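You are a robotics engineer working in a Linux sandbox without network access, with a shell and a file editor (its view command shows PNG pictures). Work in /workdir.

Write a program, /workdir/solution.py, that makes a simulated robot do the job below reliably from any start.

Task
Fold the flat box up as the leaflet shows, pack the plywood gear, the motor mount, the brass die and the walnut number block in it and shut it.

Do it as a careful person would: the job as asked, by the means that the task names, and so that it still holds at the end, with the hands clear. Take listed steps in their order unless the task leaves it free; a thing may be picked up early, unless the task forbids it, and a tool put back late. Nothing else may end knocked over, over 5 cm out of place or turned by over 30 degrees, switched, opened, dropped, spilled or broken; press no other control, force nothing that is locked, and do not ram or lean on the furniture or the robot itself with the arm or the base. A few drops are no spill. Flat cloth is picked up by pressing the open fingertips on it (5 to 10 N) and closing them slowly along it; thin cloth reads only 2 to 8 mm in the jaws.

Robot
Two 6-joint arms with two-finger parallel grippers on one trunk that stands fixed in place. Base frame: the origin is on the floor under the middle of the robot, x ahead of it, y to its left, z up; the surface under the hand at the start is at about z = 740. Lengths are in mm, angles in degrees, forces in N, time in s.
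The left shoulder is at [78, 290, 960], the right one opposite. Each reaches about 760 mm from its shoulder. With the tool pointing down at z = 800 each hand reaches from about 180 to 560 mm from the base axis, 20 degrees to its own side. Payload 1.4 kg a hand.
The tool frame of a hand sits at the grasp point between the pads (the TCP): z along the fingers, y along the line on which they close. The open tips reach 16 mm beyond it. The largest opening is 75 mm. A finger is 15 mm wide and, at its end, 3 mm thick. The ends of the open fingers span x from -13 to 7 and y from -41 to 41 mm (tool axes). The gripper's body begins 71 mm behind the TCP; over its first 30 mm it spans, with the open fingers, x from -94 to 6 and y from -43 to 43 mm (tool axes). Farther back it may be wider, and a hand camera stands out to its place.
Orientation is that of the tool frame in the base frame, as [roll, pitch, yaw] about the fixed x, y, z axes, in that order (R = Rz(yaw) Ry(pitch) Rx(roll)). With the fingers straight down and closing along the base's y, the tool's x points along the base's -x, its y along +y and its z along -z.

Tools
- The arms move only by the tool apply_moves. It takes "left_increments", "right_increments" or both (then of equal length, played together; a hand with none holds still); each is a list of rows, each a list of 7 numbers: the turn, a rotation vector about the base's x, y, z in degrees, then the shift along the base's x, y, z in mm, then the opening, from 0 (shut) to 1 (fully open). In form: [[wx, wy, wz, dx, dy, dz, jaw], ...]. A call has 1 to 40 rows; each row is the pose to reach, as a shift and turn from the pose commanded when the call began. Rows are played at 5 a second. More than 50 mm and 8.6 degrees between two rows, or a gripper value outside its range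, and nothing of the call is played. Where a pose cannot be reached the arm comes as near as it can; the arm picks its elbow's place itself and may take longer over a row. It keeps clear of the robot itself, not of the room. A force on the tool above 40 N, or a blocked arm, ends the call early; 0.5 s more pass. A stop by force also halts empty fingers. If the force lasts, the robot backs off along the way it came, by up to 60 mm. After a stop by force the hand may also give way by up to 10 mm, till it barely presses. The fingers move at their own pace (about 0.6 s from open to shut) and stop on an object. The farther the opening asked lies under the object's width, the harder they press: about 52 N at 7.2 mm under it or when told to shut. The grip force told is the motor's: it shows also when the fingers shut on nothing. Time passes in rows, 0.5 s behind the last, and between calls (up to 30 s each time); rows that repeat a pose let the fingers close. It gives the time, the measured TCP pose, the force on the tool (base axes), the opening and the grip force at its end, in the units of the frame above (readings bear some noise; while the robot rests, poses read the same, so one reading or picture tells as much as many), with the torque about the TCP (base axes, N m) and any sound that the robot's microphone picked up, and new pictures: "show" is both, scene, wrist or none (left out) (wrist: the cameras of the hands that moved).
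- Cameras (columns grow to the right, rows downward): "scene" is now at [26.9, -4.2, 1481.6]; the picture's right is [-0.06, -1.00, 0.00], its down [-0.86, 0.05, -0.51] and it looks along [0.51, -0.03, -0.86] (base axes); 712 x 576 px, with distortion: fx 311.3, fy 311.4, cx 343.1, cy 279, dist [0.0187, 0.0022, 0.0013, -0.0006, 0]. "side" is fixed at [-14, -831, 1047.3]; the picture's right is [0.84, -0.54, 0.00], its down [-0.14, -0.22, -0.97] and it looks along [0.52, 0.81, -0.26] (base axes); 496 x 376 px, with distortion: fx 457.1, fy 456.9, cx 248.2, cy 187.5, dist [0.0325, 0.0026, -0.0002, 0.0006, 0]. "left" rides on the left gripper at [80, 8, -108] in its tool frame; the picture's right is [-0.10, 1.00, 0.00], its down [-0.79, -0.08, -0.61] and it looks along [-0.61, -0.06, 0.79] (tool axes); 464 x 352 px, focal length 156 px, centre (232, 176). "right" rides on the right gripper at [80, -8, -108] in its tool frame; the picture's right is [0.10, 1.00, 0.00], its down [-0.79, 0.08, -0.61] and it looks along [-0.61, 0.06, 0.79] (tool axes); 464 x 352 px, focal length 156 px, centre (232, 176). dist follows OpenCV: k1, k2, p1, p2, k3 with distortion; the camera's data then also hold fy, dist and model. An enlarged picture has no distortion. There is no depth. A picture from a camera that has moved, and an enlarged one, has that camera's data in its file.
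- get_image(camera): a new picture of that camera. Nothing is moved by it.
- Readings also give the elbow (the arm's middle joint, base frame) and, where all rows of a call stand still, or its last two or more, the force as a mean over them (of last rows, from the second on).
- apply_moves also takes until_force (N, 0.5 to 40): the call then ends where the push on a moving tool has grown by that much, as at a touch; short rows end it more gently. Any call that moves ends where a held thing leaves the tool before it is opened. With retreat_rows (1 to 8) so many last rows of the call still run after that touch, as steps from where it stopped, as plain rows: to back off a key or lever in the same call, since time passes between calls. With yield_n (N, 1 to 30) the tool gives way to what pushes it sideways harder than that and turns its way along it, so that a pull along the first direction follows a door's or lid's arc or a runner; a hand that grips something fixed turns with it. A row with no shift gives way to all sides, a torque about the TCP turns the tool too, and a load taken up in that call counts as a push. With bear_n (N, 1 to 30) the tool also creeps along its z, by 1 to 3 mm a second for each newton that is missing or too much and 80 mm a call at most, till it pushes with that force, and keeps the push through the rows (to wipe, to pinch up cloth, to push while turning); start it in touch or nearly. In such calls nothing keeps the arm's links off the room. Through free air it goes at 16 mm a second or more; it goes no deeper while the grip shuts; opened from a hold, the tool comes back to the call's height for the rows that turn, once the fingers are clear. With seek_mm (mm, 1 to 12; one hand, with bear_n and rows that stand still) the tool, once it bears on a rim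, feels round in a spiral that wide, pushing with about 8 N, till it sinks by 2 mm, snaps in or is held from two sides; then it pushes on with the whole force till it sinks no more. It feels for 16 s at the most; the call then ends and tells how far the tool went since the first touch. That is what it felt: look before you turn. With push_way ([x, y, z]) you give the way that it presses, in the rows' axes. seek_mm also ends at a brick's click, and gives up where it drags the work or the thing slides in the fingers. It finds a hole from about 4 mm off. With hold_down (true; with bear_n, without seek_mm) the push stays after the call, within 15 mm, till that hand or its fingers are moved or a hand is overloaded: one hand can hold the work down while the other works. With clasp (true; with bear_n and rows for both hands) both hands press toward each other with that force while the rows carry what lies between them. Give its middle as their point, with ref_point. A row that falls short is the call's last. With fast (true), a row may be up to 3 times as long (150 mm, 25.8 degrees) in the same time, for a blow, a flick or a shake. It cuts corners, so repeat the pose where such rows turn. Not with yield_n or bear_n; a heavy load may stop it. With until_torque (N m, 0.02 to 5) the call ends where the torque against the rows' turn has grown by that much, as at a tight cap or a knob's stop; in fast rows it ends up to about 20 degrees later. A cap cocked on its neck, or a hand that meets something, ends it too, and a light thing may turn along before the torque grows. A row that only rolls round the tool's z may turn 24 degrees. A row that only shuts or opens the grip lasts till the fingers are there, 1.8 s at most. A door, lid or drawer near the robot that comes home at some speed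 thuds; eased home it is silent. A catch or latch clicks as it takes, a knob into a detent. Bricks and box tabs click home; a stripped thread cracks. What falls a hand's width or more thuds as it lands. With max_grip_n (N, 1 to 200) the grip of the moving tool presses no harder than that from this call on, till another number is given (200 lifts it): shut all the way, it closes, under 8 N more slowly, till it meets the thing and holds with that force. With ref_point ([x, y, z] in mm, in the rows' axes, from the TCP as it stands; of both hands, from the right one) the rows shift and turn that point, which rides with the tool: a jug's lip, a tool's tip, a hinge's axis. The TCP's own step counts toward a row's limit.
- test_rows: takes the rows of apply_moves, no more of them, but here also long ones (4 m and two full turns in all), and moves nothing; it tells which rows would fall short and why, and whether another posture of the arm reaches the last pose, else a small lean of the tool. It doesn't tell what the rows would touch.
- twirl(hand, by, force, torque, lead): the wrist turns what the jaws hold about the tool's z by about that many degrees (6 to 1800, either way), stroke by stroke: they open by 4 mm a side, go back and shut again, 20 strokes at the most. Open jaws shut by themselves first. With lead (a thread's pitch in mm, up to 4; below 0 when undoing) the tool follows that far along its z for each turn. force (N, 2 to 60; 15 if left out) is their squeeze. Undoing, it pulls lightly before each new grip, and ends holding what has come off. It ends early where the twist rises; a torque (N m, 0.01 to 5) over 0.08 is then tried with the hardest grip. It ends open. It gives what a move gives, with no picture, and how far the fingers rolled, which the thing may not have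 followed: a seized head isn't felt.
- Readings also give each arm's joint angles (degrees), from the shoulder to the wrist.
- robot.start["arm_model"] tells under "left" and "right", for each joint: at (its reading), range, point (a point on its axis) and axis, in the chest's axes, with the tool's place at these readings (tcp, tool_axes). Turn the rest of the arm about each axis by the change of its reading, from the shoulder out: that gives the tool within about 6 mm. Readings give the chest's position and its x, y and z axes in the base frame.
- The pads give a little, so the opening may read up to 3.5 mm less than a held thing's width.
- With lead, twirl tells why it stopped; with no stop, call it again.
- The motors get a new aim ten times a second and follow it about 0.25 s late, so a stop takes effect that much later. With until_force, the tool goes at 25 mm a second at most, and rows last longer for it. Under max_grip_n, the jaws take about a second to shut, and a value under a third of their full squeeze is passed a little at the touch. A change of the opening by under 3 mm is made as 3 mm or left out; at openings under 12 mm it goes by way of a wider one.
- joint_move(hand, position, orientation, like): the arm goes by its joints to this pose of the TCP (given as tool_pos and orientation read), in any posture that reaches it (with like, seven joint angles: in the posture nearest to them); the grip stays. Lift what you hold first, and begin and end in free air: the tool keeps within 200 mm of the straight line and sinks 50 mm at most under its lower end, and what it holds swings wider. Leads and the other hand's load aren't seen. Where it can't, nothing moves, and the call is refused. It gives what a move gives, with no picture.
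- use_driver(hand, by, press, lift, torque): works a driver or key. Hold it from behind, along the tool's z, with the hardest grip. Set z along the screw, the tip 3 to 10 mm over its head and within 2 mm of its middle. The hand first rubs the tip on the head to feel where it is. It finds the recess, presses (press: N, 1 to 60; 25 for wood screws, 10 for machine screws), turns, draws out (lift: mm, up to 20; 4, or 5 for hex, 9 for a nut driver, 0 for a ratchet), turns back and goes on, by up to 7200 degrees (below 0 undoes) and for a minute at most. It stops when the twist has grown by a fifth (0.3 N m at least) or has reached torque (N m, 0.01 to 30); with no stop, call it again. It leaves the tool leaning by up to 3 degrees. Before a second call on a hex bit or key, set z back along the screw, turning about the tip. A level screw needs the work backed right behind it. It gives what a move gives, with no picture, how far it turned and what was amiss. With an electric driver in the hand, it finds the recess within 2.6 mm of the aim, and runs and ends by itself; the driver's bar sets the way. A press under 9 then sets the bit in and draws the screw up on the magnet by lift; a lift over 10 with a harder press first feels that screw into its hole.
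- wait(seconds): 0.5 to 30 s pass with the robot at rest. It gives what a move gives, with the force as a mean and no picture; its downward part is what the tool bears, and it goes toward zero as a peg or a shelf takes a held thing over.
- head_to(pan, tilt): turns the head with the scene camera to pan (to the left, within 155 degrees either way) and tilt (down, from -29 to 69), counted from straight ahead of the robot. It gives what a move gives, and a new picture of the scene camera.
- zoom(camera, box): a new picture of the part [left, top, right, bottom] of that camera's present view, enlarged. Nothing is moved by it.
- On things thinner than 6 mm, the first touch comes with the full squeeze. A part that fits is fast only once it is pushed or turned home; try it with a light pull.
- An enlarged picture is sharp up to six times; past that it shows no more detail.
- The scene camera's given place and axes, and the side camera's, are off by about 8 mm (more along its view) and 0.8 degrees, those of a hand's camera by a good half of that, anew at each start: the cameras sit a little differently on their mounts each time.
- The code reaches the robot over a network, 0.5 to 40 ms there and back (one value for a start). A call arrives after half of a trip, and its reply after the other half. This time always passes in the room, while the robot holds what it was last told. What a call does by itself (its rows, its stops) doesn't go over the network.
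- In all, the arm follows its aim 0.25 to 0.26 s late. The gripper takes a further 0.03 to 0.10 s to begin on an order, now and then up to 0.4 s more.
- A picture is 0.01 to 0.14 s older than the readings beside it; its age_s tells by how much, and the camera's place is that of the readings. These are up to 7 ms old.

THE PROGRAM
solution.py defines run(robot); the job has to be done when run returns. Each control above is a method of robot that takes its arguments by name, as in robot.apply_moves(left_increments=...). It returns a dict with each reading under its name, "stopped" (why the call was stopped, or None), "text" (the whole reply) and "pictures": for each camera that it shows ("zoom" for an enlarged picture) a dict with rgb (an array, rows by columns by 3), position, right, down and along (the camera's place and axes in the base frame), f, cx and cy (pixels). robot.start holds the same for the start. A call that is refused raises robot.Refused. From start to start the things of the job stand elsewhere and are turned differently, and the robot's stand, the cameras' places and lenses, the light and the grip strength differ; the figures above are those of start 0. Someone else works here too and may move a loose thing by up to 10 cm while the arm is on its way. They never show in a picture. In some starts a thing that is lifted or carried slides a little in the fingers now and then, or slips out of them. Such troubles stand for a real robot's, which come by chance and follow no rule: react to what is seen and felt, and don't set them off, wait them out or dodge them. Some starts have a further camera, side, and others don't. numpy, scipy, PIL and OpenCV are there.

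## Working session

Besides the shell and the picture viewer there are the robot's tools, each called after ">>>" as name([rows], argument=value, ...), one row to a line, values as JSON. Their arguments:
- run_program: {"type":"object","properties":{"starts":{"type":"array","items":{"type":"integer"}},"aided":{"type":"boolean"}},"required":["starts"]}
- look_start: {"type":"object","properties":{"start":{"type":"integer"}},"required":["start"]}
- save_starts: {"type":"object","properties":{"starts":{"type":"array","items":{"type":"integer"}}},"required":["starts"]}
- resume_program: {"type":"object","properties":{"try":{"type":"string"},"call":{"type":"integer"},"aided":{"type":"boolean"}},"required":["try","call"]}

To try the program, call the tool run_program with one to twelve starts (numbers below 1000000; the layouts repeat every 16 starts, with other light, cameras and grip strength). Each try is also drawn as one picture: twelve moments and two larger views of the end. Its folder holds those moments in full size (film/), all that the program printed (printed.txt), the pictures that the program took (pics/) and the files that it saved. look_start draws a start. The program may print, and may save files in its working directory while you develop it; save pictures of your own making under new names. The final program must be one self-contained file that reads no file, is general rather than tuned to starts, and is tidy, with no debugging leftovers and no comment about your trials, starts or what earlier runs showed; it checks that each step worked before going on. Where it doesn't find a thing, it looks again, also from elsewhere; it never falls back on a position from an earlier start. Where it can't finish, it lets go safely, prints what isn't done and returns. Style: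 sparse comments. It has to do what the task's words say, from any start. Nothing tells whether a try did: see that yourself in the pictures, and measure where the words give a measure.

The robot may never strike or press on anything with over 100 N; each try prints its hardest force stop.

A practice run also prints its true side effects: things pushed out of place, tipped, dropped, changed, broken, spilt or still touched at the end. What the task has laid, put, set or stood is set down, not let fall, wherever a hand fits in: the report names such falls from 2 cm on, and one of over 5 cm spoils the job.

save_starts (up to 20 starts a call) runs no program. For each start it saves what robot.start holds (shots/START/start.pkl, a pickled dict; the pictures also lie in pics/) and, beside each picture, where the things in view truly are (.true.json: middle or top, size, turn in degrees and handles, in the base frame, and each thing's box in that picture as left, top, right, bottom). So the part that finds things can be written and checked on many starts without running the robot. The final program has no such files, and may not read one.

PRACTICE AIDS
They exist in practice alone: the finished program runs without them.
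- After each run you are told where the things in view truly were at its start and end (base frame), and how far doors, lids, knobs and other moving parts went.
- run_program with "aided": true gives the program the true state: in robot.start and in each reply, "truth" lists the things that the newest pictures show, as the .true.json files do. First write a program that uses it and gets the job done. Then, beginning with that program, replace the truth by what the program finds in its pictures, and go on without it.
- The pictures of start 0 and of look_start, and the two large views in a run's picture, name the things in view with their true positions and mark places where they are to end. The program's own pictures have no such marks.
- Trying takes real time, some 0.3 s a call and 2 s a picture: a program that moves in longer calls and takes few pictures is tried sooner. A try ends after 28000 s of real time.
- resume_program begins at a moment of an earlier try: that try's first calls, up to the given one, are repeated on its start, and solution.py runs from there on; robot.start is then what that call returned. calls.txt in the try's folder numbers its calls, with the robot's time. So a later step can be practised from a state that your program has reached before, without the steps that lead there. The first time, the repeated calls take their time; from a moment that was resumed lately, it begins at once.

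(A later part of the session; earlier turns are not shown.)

```bash
cd /workdir/dev; cat strokes.py
```

```text
FLAP_LENGTH = {'side+': 50.5, 'side-': 50.5, 'wing+': 42.6, 'wing-': 42.6, 'flap': 42.3, 'top': 56.5}
FLAP_SPOTS = {name: np.linspace(middle - half, middle + half, 5) for name, middle, half in (
    ('side+', 0, 55), ('side-', 0, 55), ('wing+', -224, 26), ('wing-', 224, 26), ('flap', 0, 50), ('top', 0, 44), ('back', 0, 36))}
FLAP_SPOTS['front'] = vec(-56, -49, -42, 42, 49, 56)


def crease_frame(angles, name):
    """In the box's frame: x along the crease, y outward over the flat panel, z up from its parent."""
    return panel_poses(np.eye(4), angles)[PANELS[name][0]] @ CREASE_FRAMES[name]


def sprung(angle):
    """Where a crease comes to rest after being bent that far."""
    return max(0.55 * (angle - 9), 0)


def rim(name, angle):
    return (rx(angle) @ vec(0, FLAP_LENGTH[name], -CARD / 2))[1:] - (0, CARD / 2)


def fork_stroke(angles, name, rows, changes, touched):
    """The jaws work across a crease. Rows: the inner fingertip's place and height, the hand's inward roll,
    the opening and the downward push."""
    inner, z, roll, opening, press = np.array(rows, float).T[:5]
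    along, flip, pitch = np.array([(along, flip, pitch) for along in FLAP_SPOTS[name] for flip in (0, 180)
                                   for pitch in (-24, -12, 0, 12, 24)], float).T[..., None]
    R = turns(0, roll) @ turns(1, pitch) @ turns(2, flip) @ DOWN
    zero = np.zeros(R.shape[:2])
    pin = np.stack([along + zero, inner + zero, CARD / 2 + z + 2.5 * np.maximum(np.sin(np.radians(roll)), 0) + zero], -1)
    middle = np.stack([zero, opening / 2 + zero, 5.5 * np.abs(np.sin(np.radians(pitch))) + zero], -1)
    T = crease_frame(angles, name) @ tip_poses(R, pin + (turns(0, roll) @ middle[..., None])[..., 0])
    cost = np.abs(pitch[:, 0]) / 3 + np.abs(along[:, 0] - FLAP_SPOTS[name].mean()) / 40
    return Stroke(T, opening, shapes_of(angles, changes), press, touched, cost)


def flap_stroke(angles, name, rows):
    """A fork stroke whose rows end with the flap's angle."""
    return fork_stroke(angles, name, rows, [{name: row[-1]} for row in rows], (name, PANELS[name][0], 'inner'))


def landing(pin, wide, roll, press, angle, high):
    return ([(pin, z, roll, wide, 0, angle) for z in (max(high + 20, 42), 7, 3, 0)]
            + [(pin, 0, roll, wide, press * k, angle) for k in (0.5, 1)])


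def prise_stroke(angles, name, most=46):
    """One finger pins the card at the crease, the other grips the flap's edge, and the hand rolls it up."""
    start = angles[name]
    edge = rim(name, start)
    if name == 'top':
        angles = {**angles, 'front_ear+': 110, 'front_ear-': 110}  # they give way to the finger's back
    wide = min(edge[0] + 26, 75)
    rows = landing(edge[0] + (4 if name == 'top' else 8) - wide, wide, -3, 18, start, edge[1])
    for roll in np.r_[-3.2, -3.2, -1.5, -1.5, np.linspace(2, most, int(most / 6.5) + 1), [most] * 4]:
        rows.append((-10, 0, roll, edge[0] + 9, 18, start + 1.11 * (roll + 3.2)))
    rest = sprung(rows[-1][-1])
    loose = min(FLAP_LENGTH[name] + 28, 75)
    rows += [(-10, 0, most, loose - 6, 14, rest), (-10, 0, most - 6, loose, 6, rest), (-11, 8, most - 12, loose, 0, rest),
             (-11, 26, most / 2, loose, 0, rest), (-11, rim(name, rest)[1] + 26, most / 3, loose, 0, rest)]
    return flap_stroke(angles, name, rows)


def bend_stroke(angles, name, most=34):
    """The jaws close on a raised flap and bend it inward as far as it goes."""
    start = angles[name]
    edge = rim(name, start)
    rows = landing(-20, edge[0] + 27, -3, 16, start, edge[1])
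    for angle in np.linspace(start, 90 + most, 11):
        roll = np.interp(angle, (start + 15, 90 + most), (-3, most))
        rows.append((-18, 0, roll, (rx(-roll) @ vec(0, *(rim(name, angle) + (18, 0))))[1] - 2, 16, angle))
    rows += [(-11, 0, most, 9, 8, angle), (-3.5, 0, most, 0, 5, angle), (-3.5, 0, most, 0, 5, angle)]
    rows += [(-3.5, 0, most * 0.75, 22, 8, 105), (-5, 0, most * 0.4, 30, 6, 85), (-12, 8, 6, 34, 0, 85), (-15, 68, 6, 34, 0, 85)]
    return flap_stroke(angles, name, rows)


def overbend_stroke(angles, name, most):
    """Where the hand can't roll far: one finger pins the card well inside, and the other's tip presses a steep flap over."""
    start = angles[name]
    edge = rim(name, start)
    pin = max(edge[0] - 68, -48)
    rows = landing(pin, 75, -2, 20, start, edge[1])
    for angle in np.linspace(start, 150, 11):
        roll = np.interp(angle, (start, 110), (-2, most))
        to_edge = (rx(-roll) @ vec(0, *(rim(name, angle) - (pin, 0))))[1]
        to_face = (CARD - pin * np.sin(np.radians(angle))) / np.sin(np.radians(angle - roll))
        rows.append((pin, 0, roll, max(to_edge, to_face) - np.interp(angle, (110, 150), (2, 5)), 20, angle))
    rows += [rows[-1], (pin, 0, most * 0.75, 55, 10, 100), (pin, 0, most * 0.3, 72, 6, 85), (pin, 8, 4, 72, 0, 85), (pin, 68, 4, 72, 0, 85)]
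    return flap_stroke(angles, name, rows)


def carry_stroke(angles, name, roll):
    """The jaws take a standing wall; the four middle rows ride with the box."""
    start, held = angles[name], 90 + roll
    y, z = 24 * np.cos(np.radians(held)), 24 * np.sin(np.radians(held))
    top = rim(name, start)[0]
    wide = abs(top - y) + 36
    apart = (min(y, top) - 18, wide)
    rows = [(apart[0], 74, roll, wide, 0, start), (apart[0], z - wide / 2 * np.sin(np.radians(roll)), roll, wide, 0, start)]
    rows += [(y, z, roll, 0, 0, held)] * 5
    return flap_stroke(angles, name, rows + rows[1::-1])


def slide_stroke(angles, press=12):
    """The open fingertips press on the base and draw the box along; the four middle rows ride with it."""
    rng, count = np.random.default_rng(2), 600
    pitch, spots = rng.uniform(-35, 35, count), rng.uniform(-50, 50, (count, 2))
    R = turns(2, rng.uniform(0, 360, count)) @ turns(1, pitch) @ DOWN
    T = tip_poses(R, np.c_[spots, CARD / 2 + 5.5 * np.abs(np.sin(np.radians(pitch)))])
    T = np.stack([hover(T, 80), lifted(T, 6 * UP)] + [T] * 5 + [lifted(T, 6 * UP), hover(T, 80)], 1)
    return Stroke(T, 70, shapes_of(angles, [{}]), [0, 0] + [press] * 5 + [0, 0], ('base',), np.abs(pitch) / 8 + np.hypot(*spots.T) / 40)


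def behind_wall(front, fold, distance):
    """A fingertip behind the rolled wall, this far along it from its foot, with the other finger backing the front wall.
    Gives that fingertip's place and height, the hand's roll, the opening, the front wall's angle and the fold."""
    slopes = front + vec(0, rolled(front, fold)['top'], fold)
    lengths = np.clip(distance - vec(0, 51, 58), 0, (51, 7, 99))
    slope = slopes[lengths > 0][-1]
    y, z = lengths @ turns(0, slopes)[:, 1:, 1] - np.interp(slope, (90, 130), (4, 1.4)) * rx(slope)[1:, 2]
    roll = np.clip(-np.degrees(np.arctan2(z - 43, 1.4 - y)), -50, 2) if distance > 51 else -50
    opening = max((1.4 - y) / np.cos(np.radians(roll)), min(z - 43, 35) / 0.77) * (distance > 51)
    return y, z - CARD / 2, roll, opening, front, fold


def roll_rows(front, fold):
    """The shut fingers wedge in under the raised edge and lift the front wall. One then climbs over its top
    and folds the rest over the ears, the jaws pinch the two walls, and they open wide to leave them."""
    edge, least = max(behind_wall(front, fold, 107)[0], 55), max(fold, 40)
    rows = [(edge + y, z, -50, 0, front, fold) for y, z in ((30, 75), (12, 22), (5, 3))]
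    rows += [(y, z, -50, 0, max(front, angle), least) for y, z, angle in ((min(edge, 80), 3, 0), (63, 3, 4), (52, 6, 14))]
    rows += [(*behind_wall(angle, least, 40)[:4], max(front, angle), least) for angle in (26, 42, 58, 74, 90)]
    rows += [behind_wall(90, least, distance) for distance in (50, 60, 73, 86)]
    rows += [behind_wall(90, angle, np.interp(angle, (130, 180), (88, 93))) for angle in (56, 72, 88, 104, 120, 135, 150, 165, 180) if angle > min(least, 140)]
    y, z, roll, opening = rows[-1][:4]
    return rows + [(y + (opening - 75) / 2, height, roll, 75, 90, 180) for height in (z + 3, 72)]


def roll_strokes(angles):
    """One hand rolls the wall while the other pins the base; that one then presses on the wall's top."""
    rows = roll_rows(angles['front'], angles['top'] + angles['inner'])
    changes = [rolled(*row[4:]) for row in rows]
    work = fork_stroke(angles, 'front', [(*row[:4], 0) for row in rows], changes, ROLL + FRONT_EARS)
    R = leanings(35, 2500, 3)[0]
    R = R[np.abs(R[:, 1, 1]) > 0.75]
    spots = np.c_[np.full(len(R), 75.5), np.resize((-68, -62, -54, 54, 62, 68), len(R)), 56 - lowest_tip(R)]
    T = tip_poses(R, spots)
    press = Stroke(np.stack([lifted(T, 25 * UP), T], 1), 0, shapes_of(angles, changes[-1:]), [0, 25], ROLL + FRONT_EARS, 25 * (1 + R[:, 2, 2]))
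    return work, hold_stroke(work, (-50, -40), (-25, 40), press=20), press


def lowest_tip(R):
    return (SHUT_FINGERS[:8] @ np.swapaxes(R, -1, -2))[..., 2].min(1)


def against(panel, name, spot, R, sign):
    """Poses of the shut fingers as they touch a panel with their tips over a spot, pushing along its normal
    times sign; and where on the panel they touch."""
    local = np.swapaxes(panel[..., :3, :3], -1, -2) @ R
    points = SHUT_FINGERS @ np.swapaxes(local, -1, -2)
    low, high = PANEL_BOUNDS[name]
    flat = points[..., :2] + spot[..., None, :]
    depth = np.where(((flat > low[:2] - 1) & (flat < high[:2] + 1)).all(-1), sign * points[..., 2], -9)
    share = np.exp(depth - depth.max(-1, keepdims=True))
    tip = np.concatenate([np.broadcast_to(spot, depth.shape[:-1] + (2,)), -sign * (depth.max(-1, keepdims=True) + CARD / 2)], -1)
    return panel @ tip_poses(local, tip), (flat * share[..., None]).sum(-2) / share.sum(-1)[..., None]


def sweep_stroke(angles, name, spots, changes, back, badness, follow=(0,), tilt=50, away=None):
    """The shut fingers push a panel from behind through these changes of the angles, and leave it as it springs back."""
    shapes = shapes_of(angles, [changes[0]] * 2 + changes + [back] * 3)
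    panel, rng = shapes[name], np.random.default_rng(1)
    R = leanings(tilt, 1000)[0]
    spot, share = np.array(spots, float)[rng.integers(len(spots), size=len(R))], rng.choice(follow, len(R))
    turned = np.cumsum([vec(0, 0, 0)] + [rotvec(b[:3, :3] @ a[:3, :3].T) for a, b in zip(panel, panel[1:])], 0)
    turned -= turned[2:-3].mean(0)
    along = Rotation.from_rotvec(np.radians(share[:, None, None] * turned).reshape(-1, 3)).as_matrix()
    T, touch = against(panel, name, spot[:, None], along.reshape(len(R), -1, 3, 3) @ R[:, None], 1)
    for i, off in ((0, 8), (1, 8), (-2, 6), (-1, 6)):
        T[:, i] = lifted(T[:, i], -off * panel[i, :3, 2])
    T[:, [0, -1]] = lifted(T[:, [0, -1]], away) if away else hover(T[:, [0, -1]], 90)
    cost = badness(touch[:, 2:-3]) + 6 * (1 + R[:, 2, 2])
    return Stroke(T[cost < 20], 0, shapes, 0, (name,), cost[cost < 20])


def hold_stroke(work, low, high, name='base', press=18):
    """The shut fingers pin a panel that lies on the table, clear of the box all through the work."""
    panel = work.shapes[name][0]
    R = leanings(45, 900, 2)[0]
    T = against(panel, name, np.random.default_rng(3).uniform(low, high, (len(R), 2)), R, -1)[0]
    picks = np.linspace(0, len(work.opening) - 1, 4).astype(int)
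    T = np.stack([hover(T, 90), lifted(T, 6 * UP)] + [T] * len(picks), 1)
    shapes = {key: states[np.r_[0, 0, picks]] for key, states in work.shapes.items()}
    return Stroke(T, 0, shapes, [0, 0, 0] + [press] * (len(picks) - 1), (name,), 10 * (1 + R[:, 2, 2]))


def ear_strokes(angles, name, most=155):
    """An ear is pushed low and far from its crease, or its side wall gives way first."""
    e, s = (1 if 'front' in name else -1), (1 if name[-1] == '+' else -1)
    spots = [(e * u, s * v) for u in (120, 126) for v in (98, 106, 114)]
    steps = np.linspace(angles[name], most, int((most - angles[name]) / 14) + 2)
    wall = PANELS[name][0]
    upright = np.interp(steps, (0, 70), (angles[wall], min(angles[wall] + 7, 91)))

    def badness(touch):
        lever, height = np.abs(touch[..., 0]) - 78.5, np.abs(touch[..., 1]) - 86.5
        lean = ((0.45 * steps + 5) * np.cos(np.radians(steps)) * height / lever).max(1)
        return np.maximum(lean - 8, 0) ** 2 / 8 + np.maximum(38 - lever.min(1), 0) / 2

    work = sweep_stroke(angles, name, spots, [{name: a, wall: b} for a, b in zip(steps, upright)], {name: sprung(most) + 3}, badness, (0, 0.25, 0.5), 40)
    return work, hold_stroke(work, (-65, -65), (65, 65))


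def lift_strokes(angles, last_roll):
    """The jaws take the lid's flap and draw the back wall up by it, far enough for a finger to get underneath."""
    start, most, rows, changes = angles['back'] + angles['lid'], last_roll + 28, [], []
    rest = sprung(most) + 6
    for slope, opening, away in [(start, 34, 60), (start, 34, 0), (start, 0, 0), (start, 0, 0)] + [
            (a, 0, 0) for a in (*np.linspace(start, most, 5)[1:], most, rest)] + [(rest, 34, 0), (rest, 34, 45)]:
        roll = np.interp(slope, (start, most), (start + angles['flap'] - 90, last_roll))
        changes.append({'back': 0.9 * slope, 'lid': 0.1 * slope, 'flap': 90 + roll - slope})
        tip = 51.2 * rx(0.9 * slope)[1:, 1] + 153 * rx(slope)[1:, 1] + rx(roll)[1:, 1:] @ (-opening / 2, 14 + away)
        rows.append((*tip, roll, opening, 0))
    work = fork_stroke(angles, 'back', rows, changes, ('lid', 'flap'))
    return work, hold_stroke(work, (-55, -45), (-10, 45))


def back_strokes(angles):
    changes = [{'back': back, 'lid': lid} for back, lid in np.linspace((angles['back'], angles['lid']), (91, max(angles['lid'], 14)), 7)]
    work = sweep_stroke(angles, 'lid', [(-266, v) for v in (-25, 0, 25)], changes, {'back': 48, 'lid': angles['lid']},
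                        lambda touch: np.zeros(len(touch)), (0, 0.25, 0.5), 55, (-40, 0, 0))
    return work, hold_stroke(work, (-30, -45), (25, 45))


def lid_strokes(angles):
    """One hand sweeps the lid over. The other holds the box by its front wall and then tucks the flap in."""
    back, lid, flap = angles['back'], angles['lid'], angles['flap']
    rows = [(back + (91 - back) * k, lid + max(10 - lid, 0) * k, flap, np.interp(k, (0.6, 1), (135, 110)))
            for k in (0, 0, 0, 0.25, 0.5, 0.75, 1)]
    rows += [(91, max(a, lid), flap, 90) for a in (24, 38, 52)] + [(91, 64, flap, 90)] * 3
    rows += [(91, a, tuck, 90) for a, tuck in ((64, 110), (69, 110), (74, 110), (79, 104), (79, 95), (84, 90), (90, 90), (90, 90))]
    shapes = shapes_of(angles, [dict(zip(('back', 'lid', 'flap'), row)) for row in rows])
    R, rng = leanings(55, 1200)[0], np.random.default_rng(1)
    across = rng.uniform(-30, 30, (len(R), 1))
    spots = lambda u: np.stack(np.broadcast_arrays(u, across), -1)
    T, touch = against(shapes['lid'], 'lid', spots(-132.7 - np.array(rows)[:, 3]), R[:, None], 1)
    T[:, :2] = lifted(T[:, :2], -12 * shapes['lid'][0, :3, 2])
    T[:, 0], T[:, -1] = lifted(T[:, 0], (-35, 0, 10)), lifted(T[:, -1], 50 * UP)
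    cost = np.abs(touch[:, 7:, 0] + 222.7).max(1) / 2 + 6 * (1 + R[:, 2, 2]) + np.abs(across[:, 0]) / 15
    sweep = Stroke(T[cost < 12], 0, shapes, 0, ('lid', 'flap'), cost[cost < 12])
    T = tip_poses(R, np.c_[np.full(len(R), 78.5), across, 53 - lowest_tip(R)])[:, None].repeat(len(rows), 1)
    depth = np.array([28, 28, 28, 27, 16])
    T[:, 12:17], touch = against(shapes['flap'][12:17], 'flap', spots(-285.7 - depth), R[:, None], 1)
    T[:, 12] = lifted(T[:, 12], (12, 0, 0))
    for i, base, shift in ((0, 2, (10, 0, 45)), (1, 2, (0, 0, 6)), (11, 2, (22, 0, 14)), (17, 2, (12, 0, 16)), (np.s_[18:], [2], (45, 0, 45))):
        T[:, i] = lifted(T[:, base], shift)
    cost = np.abs(touch[..., 0] + 285.7 + depth).max(1) / 2 + 6 * (1 + R[:, 2, 2]) + np.abs(across[:, 0]) / 15
    press = np.where(np.abs(np.arange(len(rows)) - 6.5) < 4, 10, 0)
    return sweep, Stroke(T[cost < 12], 0, shapes, press, ('front', 'top', 'inner', 'flap'), cost[cost < 12])
```

```bash
cd /workdir/dev; cat fold.py
```

```text
def is_latched(angles):
    return angles['front'] > 82 and angles['top'] + angles['inner'] > 165


def is_shut(angles):
    return angles['back'] > 85 and angles['back'] + angles['lid'] > 176


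def next_steps(angles, tries):
    """What may be done next, in the leaflet's order. A fold that has been tried often may stand a little less upright."""
    def short(kind, names, least, free=1):
        return [(kind, name) for name in names if angles[name] < least - 2.5 * max(tries[kind, name] - free, 0)]

    def raising(names, least):
        return short('prise', names, 30, 3) + [step for step in short('bend', names, least) if not short('prise', step[1:], 30, 3)]

    if not is_latched(angles):
        lip = angles['front'] * 1.9 + angles['top'] + angles['inner'] * 0.9
        folded = max(angles[name] for name in FRONT_EARS) > 30
        free = [side for side in SIDES if all(angles[name] < 30 for name in FRONT_EARS + BACK_EARS if PANELS[name][0] == side)]
        return (raising(free, 79) or [('prise', 'top')] * bool(lip < (14 if folded else 17.5) - max(tries['prise', 'top'] - 2, 0))
                or short('straighten', SIDES, 74) or short('sweep', BACK_EARS + FRONT_EARS, 78)
                or short('straighten', SIDES, 81) or [('roll', 'front')])
    if angles['back'] < 27:
        flat = angles['back'] + angles['lid'] < 11
        return (flat and (raising(['flap'], 60) or raising(WINGS, 80)) or short('sweep', BACK_EARS, 79)
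                or [('lift' if flat else 'sweep', 'back')])
    return []


def outcome(step, angles):
    """The angles to expect after a step, and how far off they may be."""
    kind, name = step
    if step == ('prise', 'top'):
        return {'front': (angles['front'], 2.5), 'top': (angles['top'] + 3, 7), 'inner': (angles['inner'] + 4, 7)}
    if kind == 'prise':
        return {name: (angles[name] + 12, 10)}
    if name in SIDES + WINGS + ('flap',):
        return {name: (83, 8)}
    if 'ear' in name:
        return {name: (87, 10), PANELS[name][0]: (angles[PANELS[name][0]], 5)}
    return {('roll', 'front'): {'front': (89, 24), 'top': (78, 32), 'inner': (101, 32)},
            ('lift', 'back'): {'back': (18, 7), 'lid': (1, 4.5), 'flap': (angles['flap'], 8)},
            ('sweep', 'back'): {'back': (38, 10), 'lid': (angles['lid'], 5)},
            ('shut', 'lid'): {'back': (90, 16), 'lid': (91, 22)}}[step]


def strokes_for(step, angles):
    """The strokes that do a step, for one hand or both; the later ones are second best."""
    kind, name = step
    if kind == 'prise':
        return ([prise_stroke(angles, name, most)] for most in (46, 40, 34))
    if kind == 'bend':
        lesser = overbend_stroke if angles[name] > 54 else bend_stroke
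        return ([make(angles, name, most)] for make, most in ((bend_stroke, 52), (bend_stroke, 49), (lesser, 32), (lesser, 24)))
    if kind == 'straighten':
        return [[carry_stroke(angles, name, 1)]]
    if kind == 'lift':
        return (lift_strokes(angles, roll) for roll in (35, 27, 20))
    if 'ear' in name:
        return [ear_strokes(angles, name)]
    return [{'roll': roll_strokes, 'sweep': back_strokes, 'shut': lid_strokes}[kind](angles)]


def coming_steps(angles, tries):
    """The steps that are left, each with its strokes, if all goes well."""
    steps, angles = [], dict(angles)
    while not is_shut(angles):
        step = (next_steps(angles, tries) or [('shut', 'lid')])[0]
        steps.append((step, list(strokes_for(step, angles))))
        angles.update({name: angle for name, (angle, _) in outcome(step, angles).items()})
        if step[0] == 'prise':
            angles[step[1]] = 20 if step[1] == 'top' else 35
    return steps


class Folder(Watcher):
    def __init__(self, robot):
        super().__init__(robot)
        self.tries = Counter()

    def with_presses(self, ways, press, box):
        """Those ways of rolling whose pinch leaves room for the other hand to press on the wall."""
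        presses, kept = self.room.ways(press, box, sorted({OTHER[way.side] for way in ways}), 120), []
        for way in ways:
            if others := [p for p in presses if p.side != way.side]:
                gaps = arms_gap(np.array([p.balls[-1] for p in others]), way.balls[-3])
                merits = (gaps > 16) * (30 + np.minimum(gaps, 30) / 2 + np.array([p.score for p in others]) / 2)
                way.score, way.press = way.score + merits.max() - 45, others[merits.argmax()]
                kept += [way] * bool(merits.max())
        return sorted(kept, key=lambda way: -way.score)

    def plan(self, choices, box):
        """The best ways for any of these strokes with the box at this pose, and their score; or None."""
        best = None
        for rank, strokes in enumerate(choices):
            ways = self.room.ways(strokes[0], box)
            if len(strokes) > 2:
                ways = self.with_presses(ways, strokes[2], box)
            found = ways and (self.room.pair(ways, strokes[1], box) if strokes[1:] else (ways[0].score, ways[0]))
            if found and (not best or found[0] - 4 * rank > best[0]):
                best = found[0] - 4 * rank, *found[1:]
            if best and best[0] > 8 - 4 * rank:
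                break
        return best

    def arrive(self, way, alone=True):
        """Brings a hand to a way's first pose and gives the way's poses as the box is seen from there."""
        if alone:
            self.make_room(way)
        planned = self.belief.panels()
        self.go(way, alone=alone)
        self.look(way.side)
        shift = rim_points(self.belief.panels(), PANELS)[0] - rim_points(planned, PANELS)[0]
        if np.linalg.norm(shift, axis=-1).max() > 16:
            raise Mishap('the box is not as it was')
        return self.belief.box() @ way.T

    def pin(self, way, holder):
        self.follow(holder.side, self.arrive(holder)[:4], 0, holder.pushes[:4])
        return self.arrive(way, False)

    def unpin(self, holder):
        T = self.arms[holder.side].aimed()
        self.follow(holder.side, [T, hover(T, FLOOR_Z + 90)], 0)

    def prise(self, way):
        side, T, opening, pushes = way.side, self.arrive(way), way.opening, way.pushes
        self.follow(side, T[:6], opening[:6], pushes[:6], max_grip_n=200)
        self.play({side: T[6:-5]}, {side: (opening[6] - 14) / 75}, {side: pushes[6:-5]}, max_grip_n=16)
        self.follow(side, T[-5:], opening[-5:], pushes[-5:], max_grip_n=200)

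    def bend(self, way):
        T = self.arrive(way)
        self.follow(way.side, T[:-4], way.opening[:-4], way.pushes[:-4], max_grip_n=200)
        self.robot.wait(seconds=8)
        self.follow(way.side, T[-4:], way.opening[-4:], way.pushes[-4:])

    def straighten(self, way):
        """A wall that has been pushed outward stays leaning; a pinch sets it upright again."""
        self.follow(way.side, self.arrive(way), way.opening, max_grip_n=200)

    def sweep(self, way, holder, seconds=5, mm=14):
        T = self.pin(way, holder)
        self.follow(way.side, T[:-3], way.opening[:-3], mm=mm, max_grip_n=200)
        self.robot.wait(seconds=seconds)
        self.follow(way.side, T[-3:], way.opening[-3:], mm=mm)
        self.unpin(holder)

    def lift(self, way, holder):
        self.sweep(way, holder, 2, 20)

    def roll(self, way, holder):
        side, arm, T = way.side, self.arms[way.side], self.pin(way, holder)
        self.follow(side, T[:3], 0, max_grip_n=200)
        self.clicks = 0
        try:
            for i in range(3, len(T) - 2):
                if self.force(side, T[i], way.opening[i], 18, 6, 3, i < len(T) - 7) > 25:
                    raise Mishap('the front wall does not roll over')
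            arm.load[:] = 0
            self.follow(side, [T[-3]] * 3, 9.5)
            self.unpin(holder)
            if self.clicks < 2:
                self.disturb({name: (angle, 3) for name, angle in rolled(90, 178).items()}, 6)
                self.press_home(way.press)
        finally:
            arm.load[:] = 0
            self.follow(side, [lifted(arm.tool(), 3 * UP)] * 5, 75 * (arm.jaw > 0))
        self.follow(side, T[-1])
        if self.clicks < 2:
            raise Mishap('the tabs have not clicked in')

    def press_home(self, way):
        arm = self.arms[way.side]
        self.go(way, alone=False)
        self.look(way.side)
        T = self.belief.box() @ way.T
        self.follow(way.side, T[[1, 1]], 0)
        arm.most_lean = 10
        for push in (10, 17, 21, 24, 27, 30):
            if self.clicks < 2:
                self.follow(way.side, T[[1, 1, 1]], 0, -push * UP)
        arm.most_lean = Arm.most_lean
        self.follow(way.side, [T[1], lifted(T[1], 45 * UP)], 0)

    def shut(self, way, holder):
        side, T = way.side, self.pin(way, holder)
        H = self.belief.box() @ holder.T
        self.follow(side, T[:10], 0)
        self.force(side, T[10], 0, 8, 2.5)
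        self.follow(holder.side, H[10:14], 0, mm=8)
        self.force(holder.side, H[13], 0, 8, 2.5)
        for i in (14, 15, 16):
            self.play({side: [blend(T[i - 1], T[i], 0.5), T[i]], holder.side: [blend(H[i - 1], H[i], 0.5), H[i]]})
            self.arms[side].insist(T[i], 10)
        self.arms[holder.side].load[:] = 0
        self.follow(holder.side, H[17:19], 0)
        self.force(side, T[18], 0, 14, 3)
        self.follow(side, [T[19]] * 3, 0, -8 * UP)
        self.robot.wait(seconds=8)
        self.arms[side].load[:] = 0
        self.follow(side, T[19:], 0)

    def carry(self, way, goal):
        side, T = way.side, self.arrive(way)
        self.follow(side, T[[0, 1, 2, 2, 2]], way.opening[[0, 1, 2, 2, 2]], way.pushes[[0, 1, 1, 2, 2]], max_grip_n=200)
        path = np.array([T[2]] + [B @ way.T[2] for B in line(self.belief.box(), goal, 12, 3) + [goal]])
        ahead = np.diff(path[:, :3, 3], axis=0)
        friction = -0.3 * way.pushes[2, 2] * ahead / np.maximum(np.linalg.norm(ahead, axis=1), 2)[:, None]
        self.play({side: path[1:]}, pushes={side: way.pushes[2] + friction})
        reached = self.arms[side].tool() @ inv(way.T[2])
        self.belief.put_box((*reached[:2, 3], np.degrees(np.arctan2(reached[1, 0], reached[0, 0]))), 6, 3)
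        self.follow(side, self.belief.box() @ way.T[[7, 7, 8]], way.opening[7])

    def attempt(self, action, changes, way, *more):
        """Does something to the box and looks what has come of it."""
        try:
            action(way, *more)
        except Mishap:
            self.withdraw()
            changes = {name: ((angle + self.belief[name]) / 2, spread + abs(angle - self.belief[name]) / 3)
                       for name, (angle, spread) in changes.items()}
        self.disturb(changes)
        self.measure(way.side)

    def take(self, steps):
        """Does one of these steps, if the hands can get at it where the box lies; awkwardly only once moving the box has been tried."""
        self.check_things()
        for step in sorted(steps, key=lambda step: step[0] != 'bend'):
            if self.tries[step] >= 8:
                raise Trouble('the %s does not come right' % step[1].replace('_', ' ').strip('+-'))
            self.room.doubt = max(self.tries[step] - 2 * (step[0] == 'prise'), 0)
            found = self.plan(strokes_for(step, self.belief.angles()), self.belief.box())
            self.room.doubt = 0
            if found and (found[0] / (len(found) - 1) > -2 or self.tries['relocate', steps[0]]):
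                self.tries[step] += 1
                self.attempt(getattr(self, step[0]), outcome(step, self.belief.angles()), *found[1:])
                return True
        return False
```

```bash
cd /workdir/dev; cat pack.py main.py
```

```text
# Room for the parts in the box's frame, clear of the ears, the wings and the flap.
CELLS = [(u, v, CARD / 2) for u in (-38, 22) for v in (-36, 36)]
OPEN_BOX = {**dict.fromkeys(CREASES, 88), 'back': 38, 'lid': 0}
PACKING_LOW, PACKING_HIGH = vec(-75, -77, -99), vec(60, 77, 99)


def grasp_poses(places, yaws, pitch):
    """Tool poses [place, yaw] for gripping a part whose underside lies at these places."""
    tip = np.asarray(places, float)[:, None] + (10 + 3 * abs(np.sin(np.radians(pitch)))) * UP
    return tip_poses(turns(2, yaws) @ ry(pitch) @ DOWN, tip) @ pose(p=(0, 0, 7))


def rake_stroke(angles, name, part, pulls):
    """The shut fingers reach out over a part, hook its far edge or its hole, and draw it along the table."""
    R, half = leanings(66, 30000, 4)[0], PARTS[name] / 2
    pull = pulls[np.arange(len(R)) % len(pulls)]
    way = pull / np.linalg.norm(pull, axis=1, keepdims=True)
    outward = -(R[:, :2, 2] * way[:, :2]).sum(1) > np.maximum(0.87 * np.linalg.norm(R[:, :2, 2], axis=1), 0.3)
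    R, pull, way = R[outward], pull[outward], way[outward] @ part[:3, :3]
    beyond = 12 + (half[0] + 0 * way[:, 0] if name in ROUND else (half[:2] / (np.abs(way[:, :2]) + 1e-6)).min(1))
    beyond[::2] *= name != 'motor mount'
    tip = -way * beyond[:, None]
    points = SHUT_FINGERS @ np.swapaxes(part[:3, :3].T @ R, 1, 2) + tip[:, None]
    radius = np.hypot(points[..., 0], points[..., 1])
    over = radius < half[0] + 2 if name in ROUND else (np.abs(points[..., :2]) < half[:2]).all(-1) & (radius > 11 * (name == 'motor mount'))
    depth = np.minimum(np.where(over, points[..., 2], 99).min(1) - lowest_tip(R), 11)
    T = tip_poses(R, apply(part, tip + (2 * half[2] - depth - lowest_tip(R))[:, None] * UP))
    T = np.stack([lifted(T, z * UP + k * pull) for z, k in ((50, 0), (9, 0), (3, 0), (0, 0), (0, 0), (0, 1), (0, 1), (6, 0.9), (50, 0.9))], 1)
    cost = (11 - depth) / 2 + 10 * (1 - np.abs(way).max(1)) * (name not in ROUND) - np.linalg.norm(pull, axis=1) / 15
    return Stroke(T[depth > 3], 0, shapes_of(angles, [{}]), [0, 0, 0, 0, 2, 2, 2, 0, 0], (), cost[depth > 3])


def descent(T):
    return [lifted(T, z * UP) for z in (9, 5, 2, 0, 0)]


def part_rim(name):
    half = PARTS[name] / 2
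    if name in ROUND:
        return turns(2, np.arange(0, 360, 30))[:, :, 0] * half[0]
    return half * np.array([(x, y, 0) for x in (-1, 0, 1) for y in (-1, 0, 1)])


def arm_reach(points):
    return np.min([np.linalg.norm((points - arm_root(side))[..., :2], axis=-1) for side in SIGN], 0)


class Packer(Folder):
    placed = False

    def is_packed(self, name):
        return name in self.room.blocks and block_gap(
            apply(inv(self.belief.box()) @ self.part_pose(name), part_rim(name)), PACKING_LOW, PACKING_HIGH).max() < 0

    def picks(self, name, box, angles):
        """Ways of gripping a part, for each tilt of the hand and each of the part's widths."""
        shapes = shapes_of(angles, [{}])
        for pitch in (0, 12, -12, 24, -24, 35, -35, 45, -45):
            for width, yaws in ([(PARTS[name][0], np.arange(0, 360, 15))] if name in ROUND else zip(PARTS[name][1::-1], ((0, 180), (90, 270)))):
                T = inv(box) @ self.part_pose(name) @ grasp_poses([(0, 0, 0)], yaws, pitch)[0]
                stroke = Stroke(np.stack([hover(T, 75), T], 1), min(width + 22, 75), shapes, 0, ('base',), abs(pitch) / 7 + width / 15)
                yield pitch, width, self.room.ways(stroke, box, touched=(name,))

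    def transfer_ways(self, name, places, cost, goal=None):
        """The best ways of taking a part and of putting it at any of these places, square to the box.
        With a goal, the hand must get at it again when the box stands open there."""
        box, best = self.belief.box(), (-np.inf, None)
        now = panel_poses(np.eye(4), self.belief.angles())
        later = now if goal is None else panel_poses(inv(box) @ goal, OPEN_BOX)
        shapes = {key: np.stack([now[key]] * 3 + [later[key]]) for key in PANELS}
        yaws = np.arange(0, 360, 22.5 if name in ROUND else 90)
        for pitch, width, picks in self.picks(name, box, self.belief.angles()):
            if not picks or picks[0].score + 14 < best[0]:
                continue
            rims = part_rim(name) @ np.swapaxes(box[:3, :3] @ turns(2, yaws + 90 * (width > PARTS[name][1])), 1, 2)
            gap = self.room.gap(places[:, None, None] + rims + 5 * UP, (name,)).min(-1)
            T = lifted(grasp_poses(apply(inv(box), places), yaws, pitch)[gap > 3], 0.5 * UP)
            costs = (cost[:, None] + np.maximum(12 - gap, 0) / 2)[gap > 3]
            stroke = Stroke(np.stack([hover(T, 90), hover(T, 30), T, T], 1), width + 10, shapes, 0, ('base',), costs + abs(pitch) / 7)
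            for put in self.room.ways(stroke, box, sorted({pick.side for pick in picks}), touched=(name,)):
                pick = next(pick for pick in picks if pick.side == put.side)
                if pick.score + put.score > best[0]:
                    best = pick.score + put.score, (pick, put)
        return best[1]

    def close_in(self, name, way):
        """Brings the hand over a part and gives how the part is seen to lie from there, compared with what was thought."""
        self.make_room(way)
        self.go(way)
        thought = self.part_pose(name)
        if not (self.spot(name, self.picture(way.side), thought[:3, 3], 30, 0.6)
                or self.spot(name, self.close_up(thought[:3, 3] + vec(120, 120, 0) * [[1], [-1]]), thought[:3, 3], 110)):
            del self.room.blocks[name]
            raise Mishap('the %s is not where it was' % name)
        seen = min((self.part_pose(name) @ pose(rz(a)) for a in (0, 180)), key=lambda T: strides(T, thought, 1, 1))
        seen = pose(thought[:3, :3], seen[:3, 3]) if name in ROUND else seen
        if strides(seen, thought, 18, 14) > 1:
            raise Mishap('the %s has been moved' % name)
        return seen @ inv(thought)

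    def transfer(self, name, pick, put, packing):
        side, arm, box = pick.side, self.arms[pick.side], self.belief.box()
        width, grasp = put.opening[0] - 10, inv(self.part_pose(name)) @ box @ pick.T[1]
        T = self.close_in(name, pick) @ box @ pick.T
        self.follow(side, [T[0], *descent(T[1])], pick.opening[0], max_grip_n=200)
        self.play({side: [T[1]] * 5}, {side: 0})
        del self.room.blocks[name]
        self.carried = side, T[1]
        holding = lambda: width - 8 < arm.width < width + 4
        if not holding():
            raise Mishap('the %s is not in the jaws' % name)
        self.follow(side, T[0])
        self.make_room(put)
        self.go(put, opening=0)
        if packing:
            self.look(side)
        T = (self.belief.box() if packing else box) @ put.T
        self.follow(side, [T[1], *descent(T[2])], mm=12)
        if not holding():
            raise Mishap('the %s has slipped' % name)
        self.carried = None
        self.set_part(name, lifted(T[2] @ inv(grasp), -0.5 * UP))
        self.play({side: [T[2]] * 4}, {side: put.opening[0] / 75})
        self.follow(side, T[[1, 0]])
        self.spot(name, self.picture(side), self.part_pose(name)[:3, 3], 25)

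    def rake_way(self, name):
        """A way of drawing a part that is too far off toward the robot."""
        box, T = self.belief.box(), self.part_pose(name)
        pulls = np.concatenate([turns(2, np.arange(0, 360, 10))[:, :, 0] * length for length in (30, 65)])
        rims = apply(T, part_rim(name)) + 9 * UP + pulls[:, None]
        free = (np.minimum(self.room.gap(rims, (name,)), card_gap(rims, self.belief.panels())) > 8) & (self.room.inset(rims) > 8)
        gain = (arm_reach(T[:3, 3]) - arm_reach(T[:3, 3] + pulls)) / np.linalg.norm(pulls, axis=1)
        if len(pulls := pulls[free.all(1) & (gain > 0.7)]):
            stroke = rake_stroke(self.belief.angles(), name, inv(box) @ T, pulls @ box[:3, :3])
            return next(iter(self.room.ways(stroke, box, touched=(name,))), None)

    def rake(self, name, way):
        T = self.belief.box() @ way.T
        T = self.close_in(name, way) @ T
        self.follow(way.side, T, 0, way.pushes, mm=8)
        place = self.part_pose(name)[:3, 3] + (T[5] - T[4])[:3, 3] / 2
        del self.room.blocks[name]
        self.spot(name, self.picture(way.side), place, 55, 0.6)

    def handle(self, action, name, way, *more):
        self.tries['handle', name] += 1
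        if self.tries['handle', name] > 16:
            raise Trouble('the %s can not be brought to its place' % name)
        try:
            action(name, way, *more)
        except Mishap:
            if self.carried and self.arms[way.side].width < 20:
                self.last_seen[name] = self.arms[way.side].tool()[:3, 3] * (1, 1, 0) + TABLE_Z * UP
            self.withdraw()
            self.disturb()
            self.measure(way.side)
        self.seek()

    def seek(self):
        """Looks for the parts that are missing, with the arms in other places each time."""
        for turn in range(8):
            self.check_things()
            for name in PARTS:
                for near in (self.belief.box()[:3, 3], self.last_seen.get(name, vec(600, 0, TABLE_Z))):
                    if name not in self.room.blocks and turn:
                        self.spot(name, self.close_up(near + vec(170, 170, 0) * [[1], [-1]]), near, 220)
            missing = [name for name in PARTS if name not in self.room.blocks]
            if not missing:
                return
            side = self.glance(apply(inv(self.belief.box()), self.last_seen.get(missing[0], vec(550, 100, TABLE_Z))) * (turn % 4 > 1)) if turn % 2 else None
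            if side:
                self.spot(missing[0], self.picture(side), self.arms[side].tool()[:3, 3], 250)
            else:
                for side in SIGN:
                    self.park(side, parks=np.roll(PARKS[::-1], -turn, 0))
        raise Trouble('the %s is not to be seen' % missing[0])

    def set_aside(self, name, goal, plans, shunned=UP):
        """Puts a part at a handy place on the table where there is room left, well away from a shunned point."""
        spots = plan_grid((450, 0), (280, 700), 14, TABLE_Z).reshape(-1, 3)
        distance = np.linalg.norm(spots - self.part_pose(name)[:3, 3], axis=1)
        keep = (self.room.inset(spots) > 42) & (arm_reach(spots) < 600) & (spots[:, 0] > 230) & (distance > 40)
        keep &= np.linalg.norm(spots - shunned, axis=1) > 200
        spots, distance = spots[keep], distance[keep]
        room = np.minimum(self.room_left(spots + 3 * UP, goal, plans) - 50, self.room.gap(spots + 5 * UP, (name,)) - 46)
        cost = distance / 100 + np.maximum(25 - room, 0) / 6 + np.maximum(arm_reach(spots) - 530, 0) / 10
        order = [i for i in np.argsort(cost) if room[i] > 0]
        order = order[:6] + order[6:200:10]
        if ways := order and self.transfer_ways(name, spots[order], cost[order], goal):
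            self.handle(self.transfer, name, *ways, False)
        return bool(ways)

    def draw_nearer(self, name):
        if way := arm_reach(self.part_pose(name)[:3, 3]) > 540 and self.rake_way(name):
            self.handle(self.rake, name, way)
        return bool(way)

    def bring_near(self, name, goal, plans=()):
        return self.set_aside(name, goal, plans) or self.draw_nearer(name)

    def pack_one(self, name):
        shifts = np.array([(du, dv, 0) for du in (-5, 0, 5) for dv in (-6, 0, 6)])
        places = apply(self.belief.box(), (np.array(CELLS)[:, None] + shifts).reshape(-1, 3))
        if ways := self.transfer_ways(name, places, np.tile(np.linalg.norm(shifts, axis=1) / 3, len(CELLS))):
            self.handle(self.transfer, name, *ways, True)
        return bool(ways)

    def nearest_first(self, names):
        return sorted(names, key=lambda name: arm_reach(self.part_pose(name)[:3, 3]))

    def pack(self):
        self.seek()
        while left := self.nearest_first(name for name in PARTS if not self.is_packed(name)):
            if not any(map(self.pack_one, left)) and not any(self.bring_near(name, self.belief.box()) for name in left):
                raise Trouble('the %s can not be reached' % left[0])

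    def carry_way(self, goal):
        box, angles = self.belief.box(), self.belief.angles()
        path = np.array([blend(box, goal, t) for t in (0, 0, 0, 0.25, 0.5, 0.75, 1, 1, 1)])
        rims = rim_points(panel_poses(path[2:7], angles), PANELS)[0][:, ::2]
        gaps = self.room.gap(rims).min(1)
        if gaps[1:].min() < min(gaps[0] - 2, 10):
            return None
        strokes = [carry_stroke(angles, name, roll) for name in SIDES if angles[name] > 55 for roll in (-10, 5)] or [slide_stroke(angles)]
        return max((way for stroke in strokes for way in self.room.ways(stroke, path)), key=lambda way: way.score, default=None)

    def places_for_box(self):
        """Poses in front of the robot at which the box's base is on the table and the blank clear of everything, the likely ones first."""
        x, y, heading = (a.ravel() for a in np.meshgrid(np.arange(320, 500, 20), np.arange(-240, 120, 20), np.arange(50, 111, 6)))
        boxes = poses_of(turns(2, heading), np.c_[x, y, 0 * x + FLOOR_Z])
        corners = outline('base') @ np.swapaxes(boxes[:, :3, :3], 1, 2) + boxes[:, None, :3, 3]
        gap = self.room.gap(rim_points(panel_poses(boxes, self.belief.angles()), PANELS)[0][:, ::4]).min(1)
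        inset = self.room.inset(corners).min(1)
        cost = np.hypot(np.hypot((x - 400) / 35, (y + 70) / 70), (heading - 82) / 12) + np.maximum(70 - gap, 0) / 30 + np.maximum(25 - inset, 0) / 20
        return [boxes[i] for i in np.argsort(cost) if gap[i] > 15 and inset[i] > -5]

    def best_places(self, urgency):
        """Poses for the box, with the ways of carrying it there and of as many coming steps as can be done there."""
        coming, found, hard = coming_steps(self.belief.angles(), self.tries), [], []
        here = self.belief.box()
        for count, box in enumerate([here] + self.places_for_box()[:240]):
            most = max([len(plans) for _, _, plans, _ in found], default=1)
            if any(i < most and not self.plan(coming[i][1], box) for i in hard):
                continue
            carry = box is here or self.carry_way(box)
            plans = list(takewhile(bool, (self.plan(choices, box) for _, choices in coming))) if carry else []
            if carry and len(plans) < len(coming):
                hard = [len(plans)] + [i for i in hard if i != len(plans)]
            if plans:
                scores = [min(plan[0] / (len(plan) - 1), 8) for plan in plans]
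                found.append((10 * len(plans) + min(scores) + np.mean(scores) + urgency * scores[0] + 2 * (box is here), box, plans, carry))
            if sum(len(plans) == len(coming) for _, _, plans, _ in found) >= 5:
                break
        return sorted(found, key=lambda item: -item[0])

    def room_left(self, points, goal, ways):
        """How far points just above the table are from the box on its way to a goal, and from the hands on theirs."""
        box, angles = self.belief.box(), self.belief.angles()
        gaps = [card_gap(points, panel_poses(blend(box, goal, t), angles)) for t in np.linspace(0, 1, 6)]
        for way in ways:
            step, ball = np.nonzero(way.balls[..., 2] - RADII < TABLE_Z + 30)
            gaps.append((np.linalg.norm(points[:, None, :2] - way.balls[step, ball, :2], axis=-1) - RADII[ball]).min(1, initial=999))
        return np.min(gaps, 0)

    def is_far(self, name, goal):
        """Whether a part would be hard to grip with the box standing open at a goal."""
        with self.room.without(set(PARTS) - {name}):
            return arm_reach(self.part_pose(name)[:3, 3]) > 600 and not any(
                picks and picks[0].score > -13 for *_, picks in self.picks(name, goal, OPEN_BOX))

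    def clear_for(self, goal, ways):
        """Sets aside the parts that would be in the way of the box or the hands, and fetches those that would be out of reach."""
        in_way = lambda name: self.room_left(apply(self.part_pose(name), part_rim(name)) + 3 * UP, goal, ways).min() < 12
        while due := self.nearest_first(name for name in self.wanted if in_way(name) or self.is_far(name, goal)):
            place = self.part_pose(due[0])[:3, 3]
            crowd = [name for name in self.nearest_first(PARTS) if 0 < np.linalg.norm(self.part_pose(name)[:3, 3] - place) < 190]
            if not any(self.bring_near(name, goal, ways) for name in due) and not any(self.set_aside(name, goal, ways, place) for name in crowd):
                break
        return not any(map(in_way, self.wanted))

    def relocate(self, step):
        """Sets aside the parts that are in the way and slides the box to where the hands can get at this step and those after it."""
        self.tries['relocate', step] += 1
        if self.tries['relocate', step] > 5:
            raise Trouble('there is no place where the hands can get at the box')
        if self.wanted:
            self.seek()
        with self.room.without(PARTS):
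            places = self.best_places(self.tries['relocate', step] ** 2 / 2)
        for _, goal, plans, carry in places[:6]:
            ways = [way for plan in plans for way in plan[1:]] + [carry] * (carry is not True)
            if self.clear_for(goal, ways) and (way := carry is True or self.carry_way(goal)):
                if way is not True:
                    self.attempt(self.carry, {side: (self.belief[side], 5) for side in SIDES if self.belief[side] > 55}, way, goal)
                self.placed = strides(self.belief.box(), goal, 25, 7) < 1
                return

    def fold_up(self):
        while steps := next_steps(self.belief.angles(), self.tries):
            ready = self.placed or steps[0][1] in SIDES or self.tries['relocate', steps[0]] > 1
            if not (ready and self.take(steps)):
                self.relocate(steps[0])

    def close(self):
        self.wanted, step = (), ('shut', 'lid')
        for name in PARTS:
            self.room.blocks.pop(name)
        while not is_shut(self.belief.angles()):
            if not self.take([step]):
                self.relocate(step)


def run(robot):
    worker = Packer(robot)
    stages = [(worker.survey, 'the box is not folded'), (worker.fold_up, 'the box is not folded'),
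              (worker.pack, 'the parts are not all packed'), (worker.close, 'the box is not shut')]
    for stage, undone in stages:
        try:
            stage()
        except (Trouble, robot.Refused) as trouble:
            print('Not done: %s, because %s.' % (undone, trouble))
            break
    worker.leave()
```

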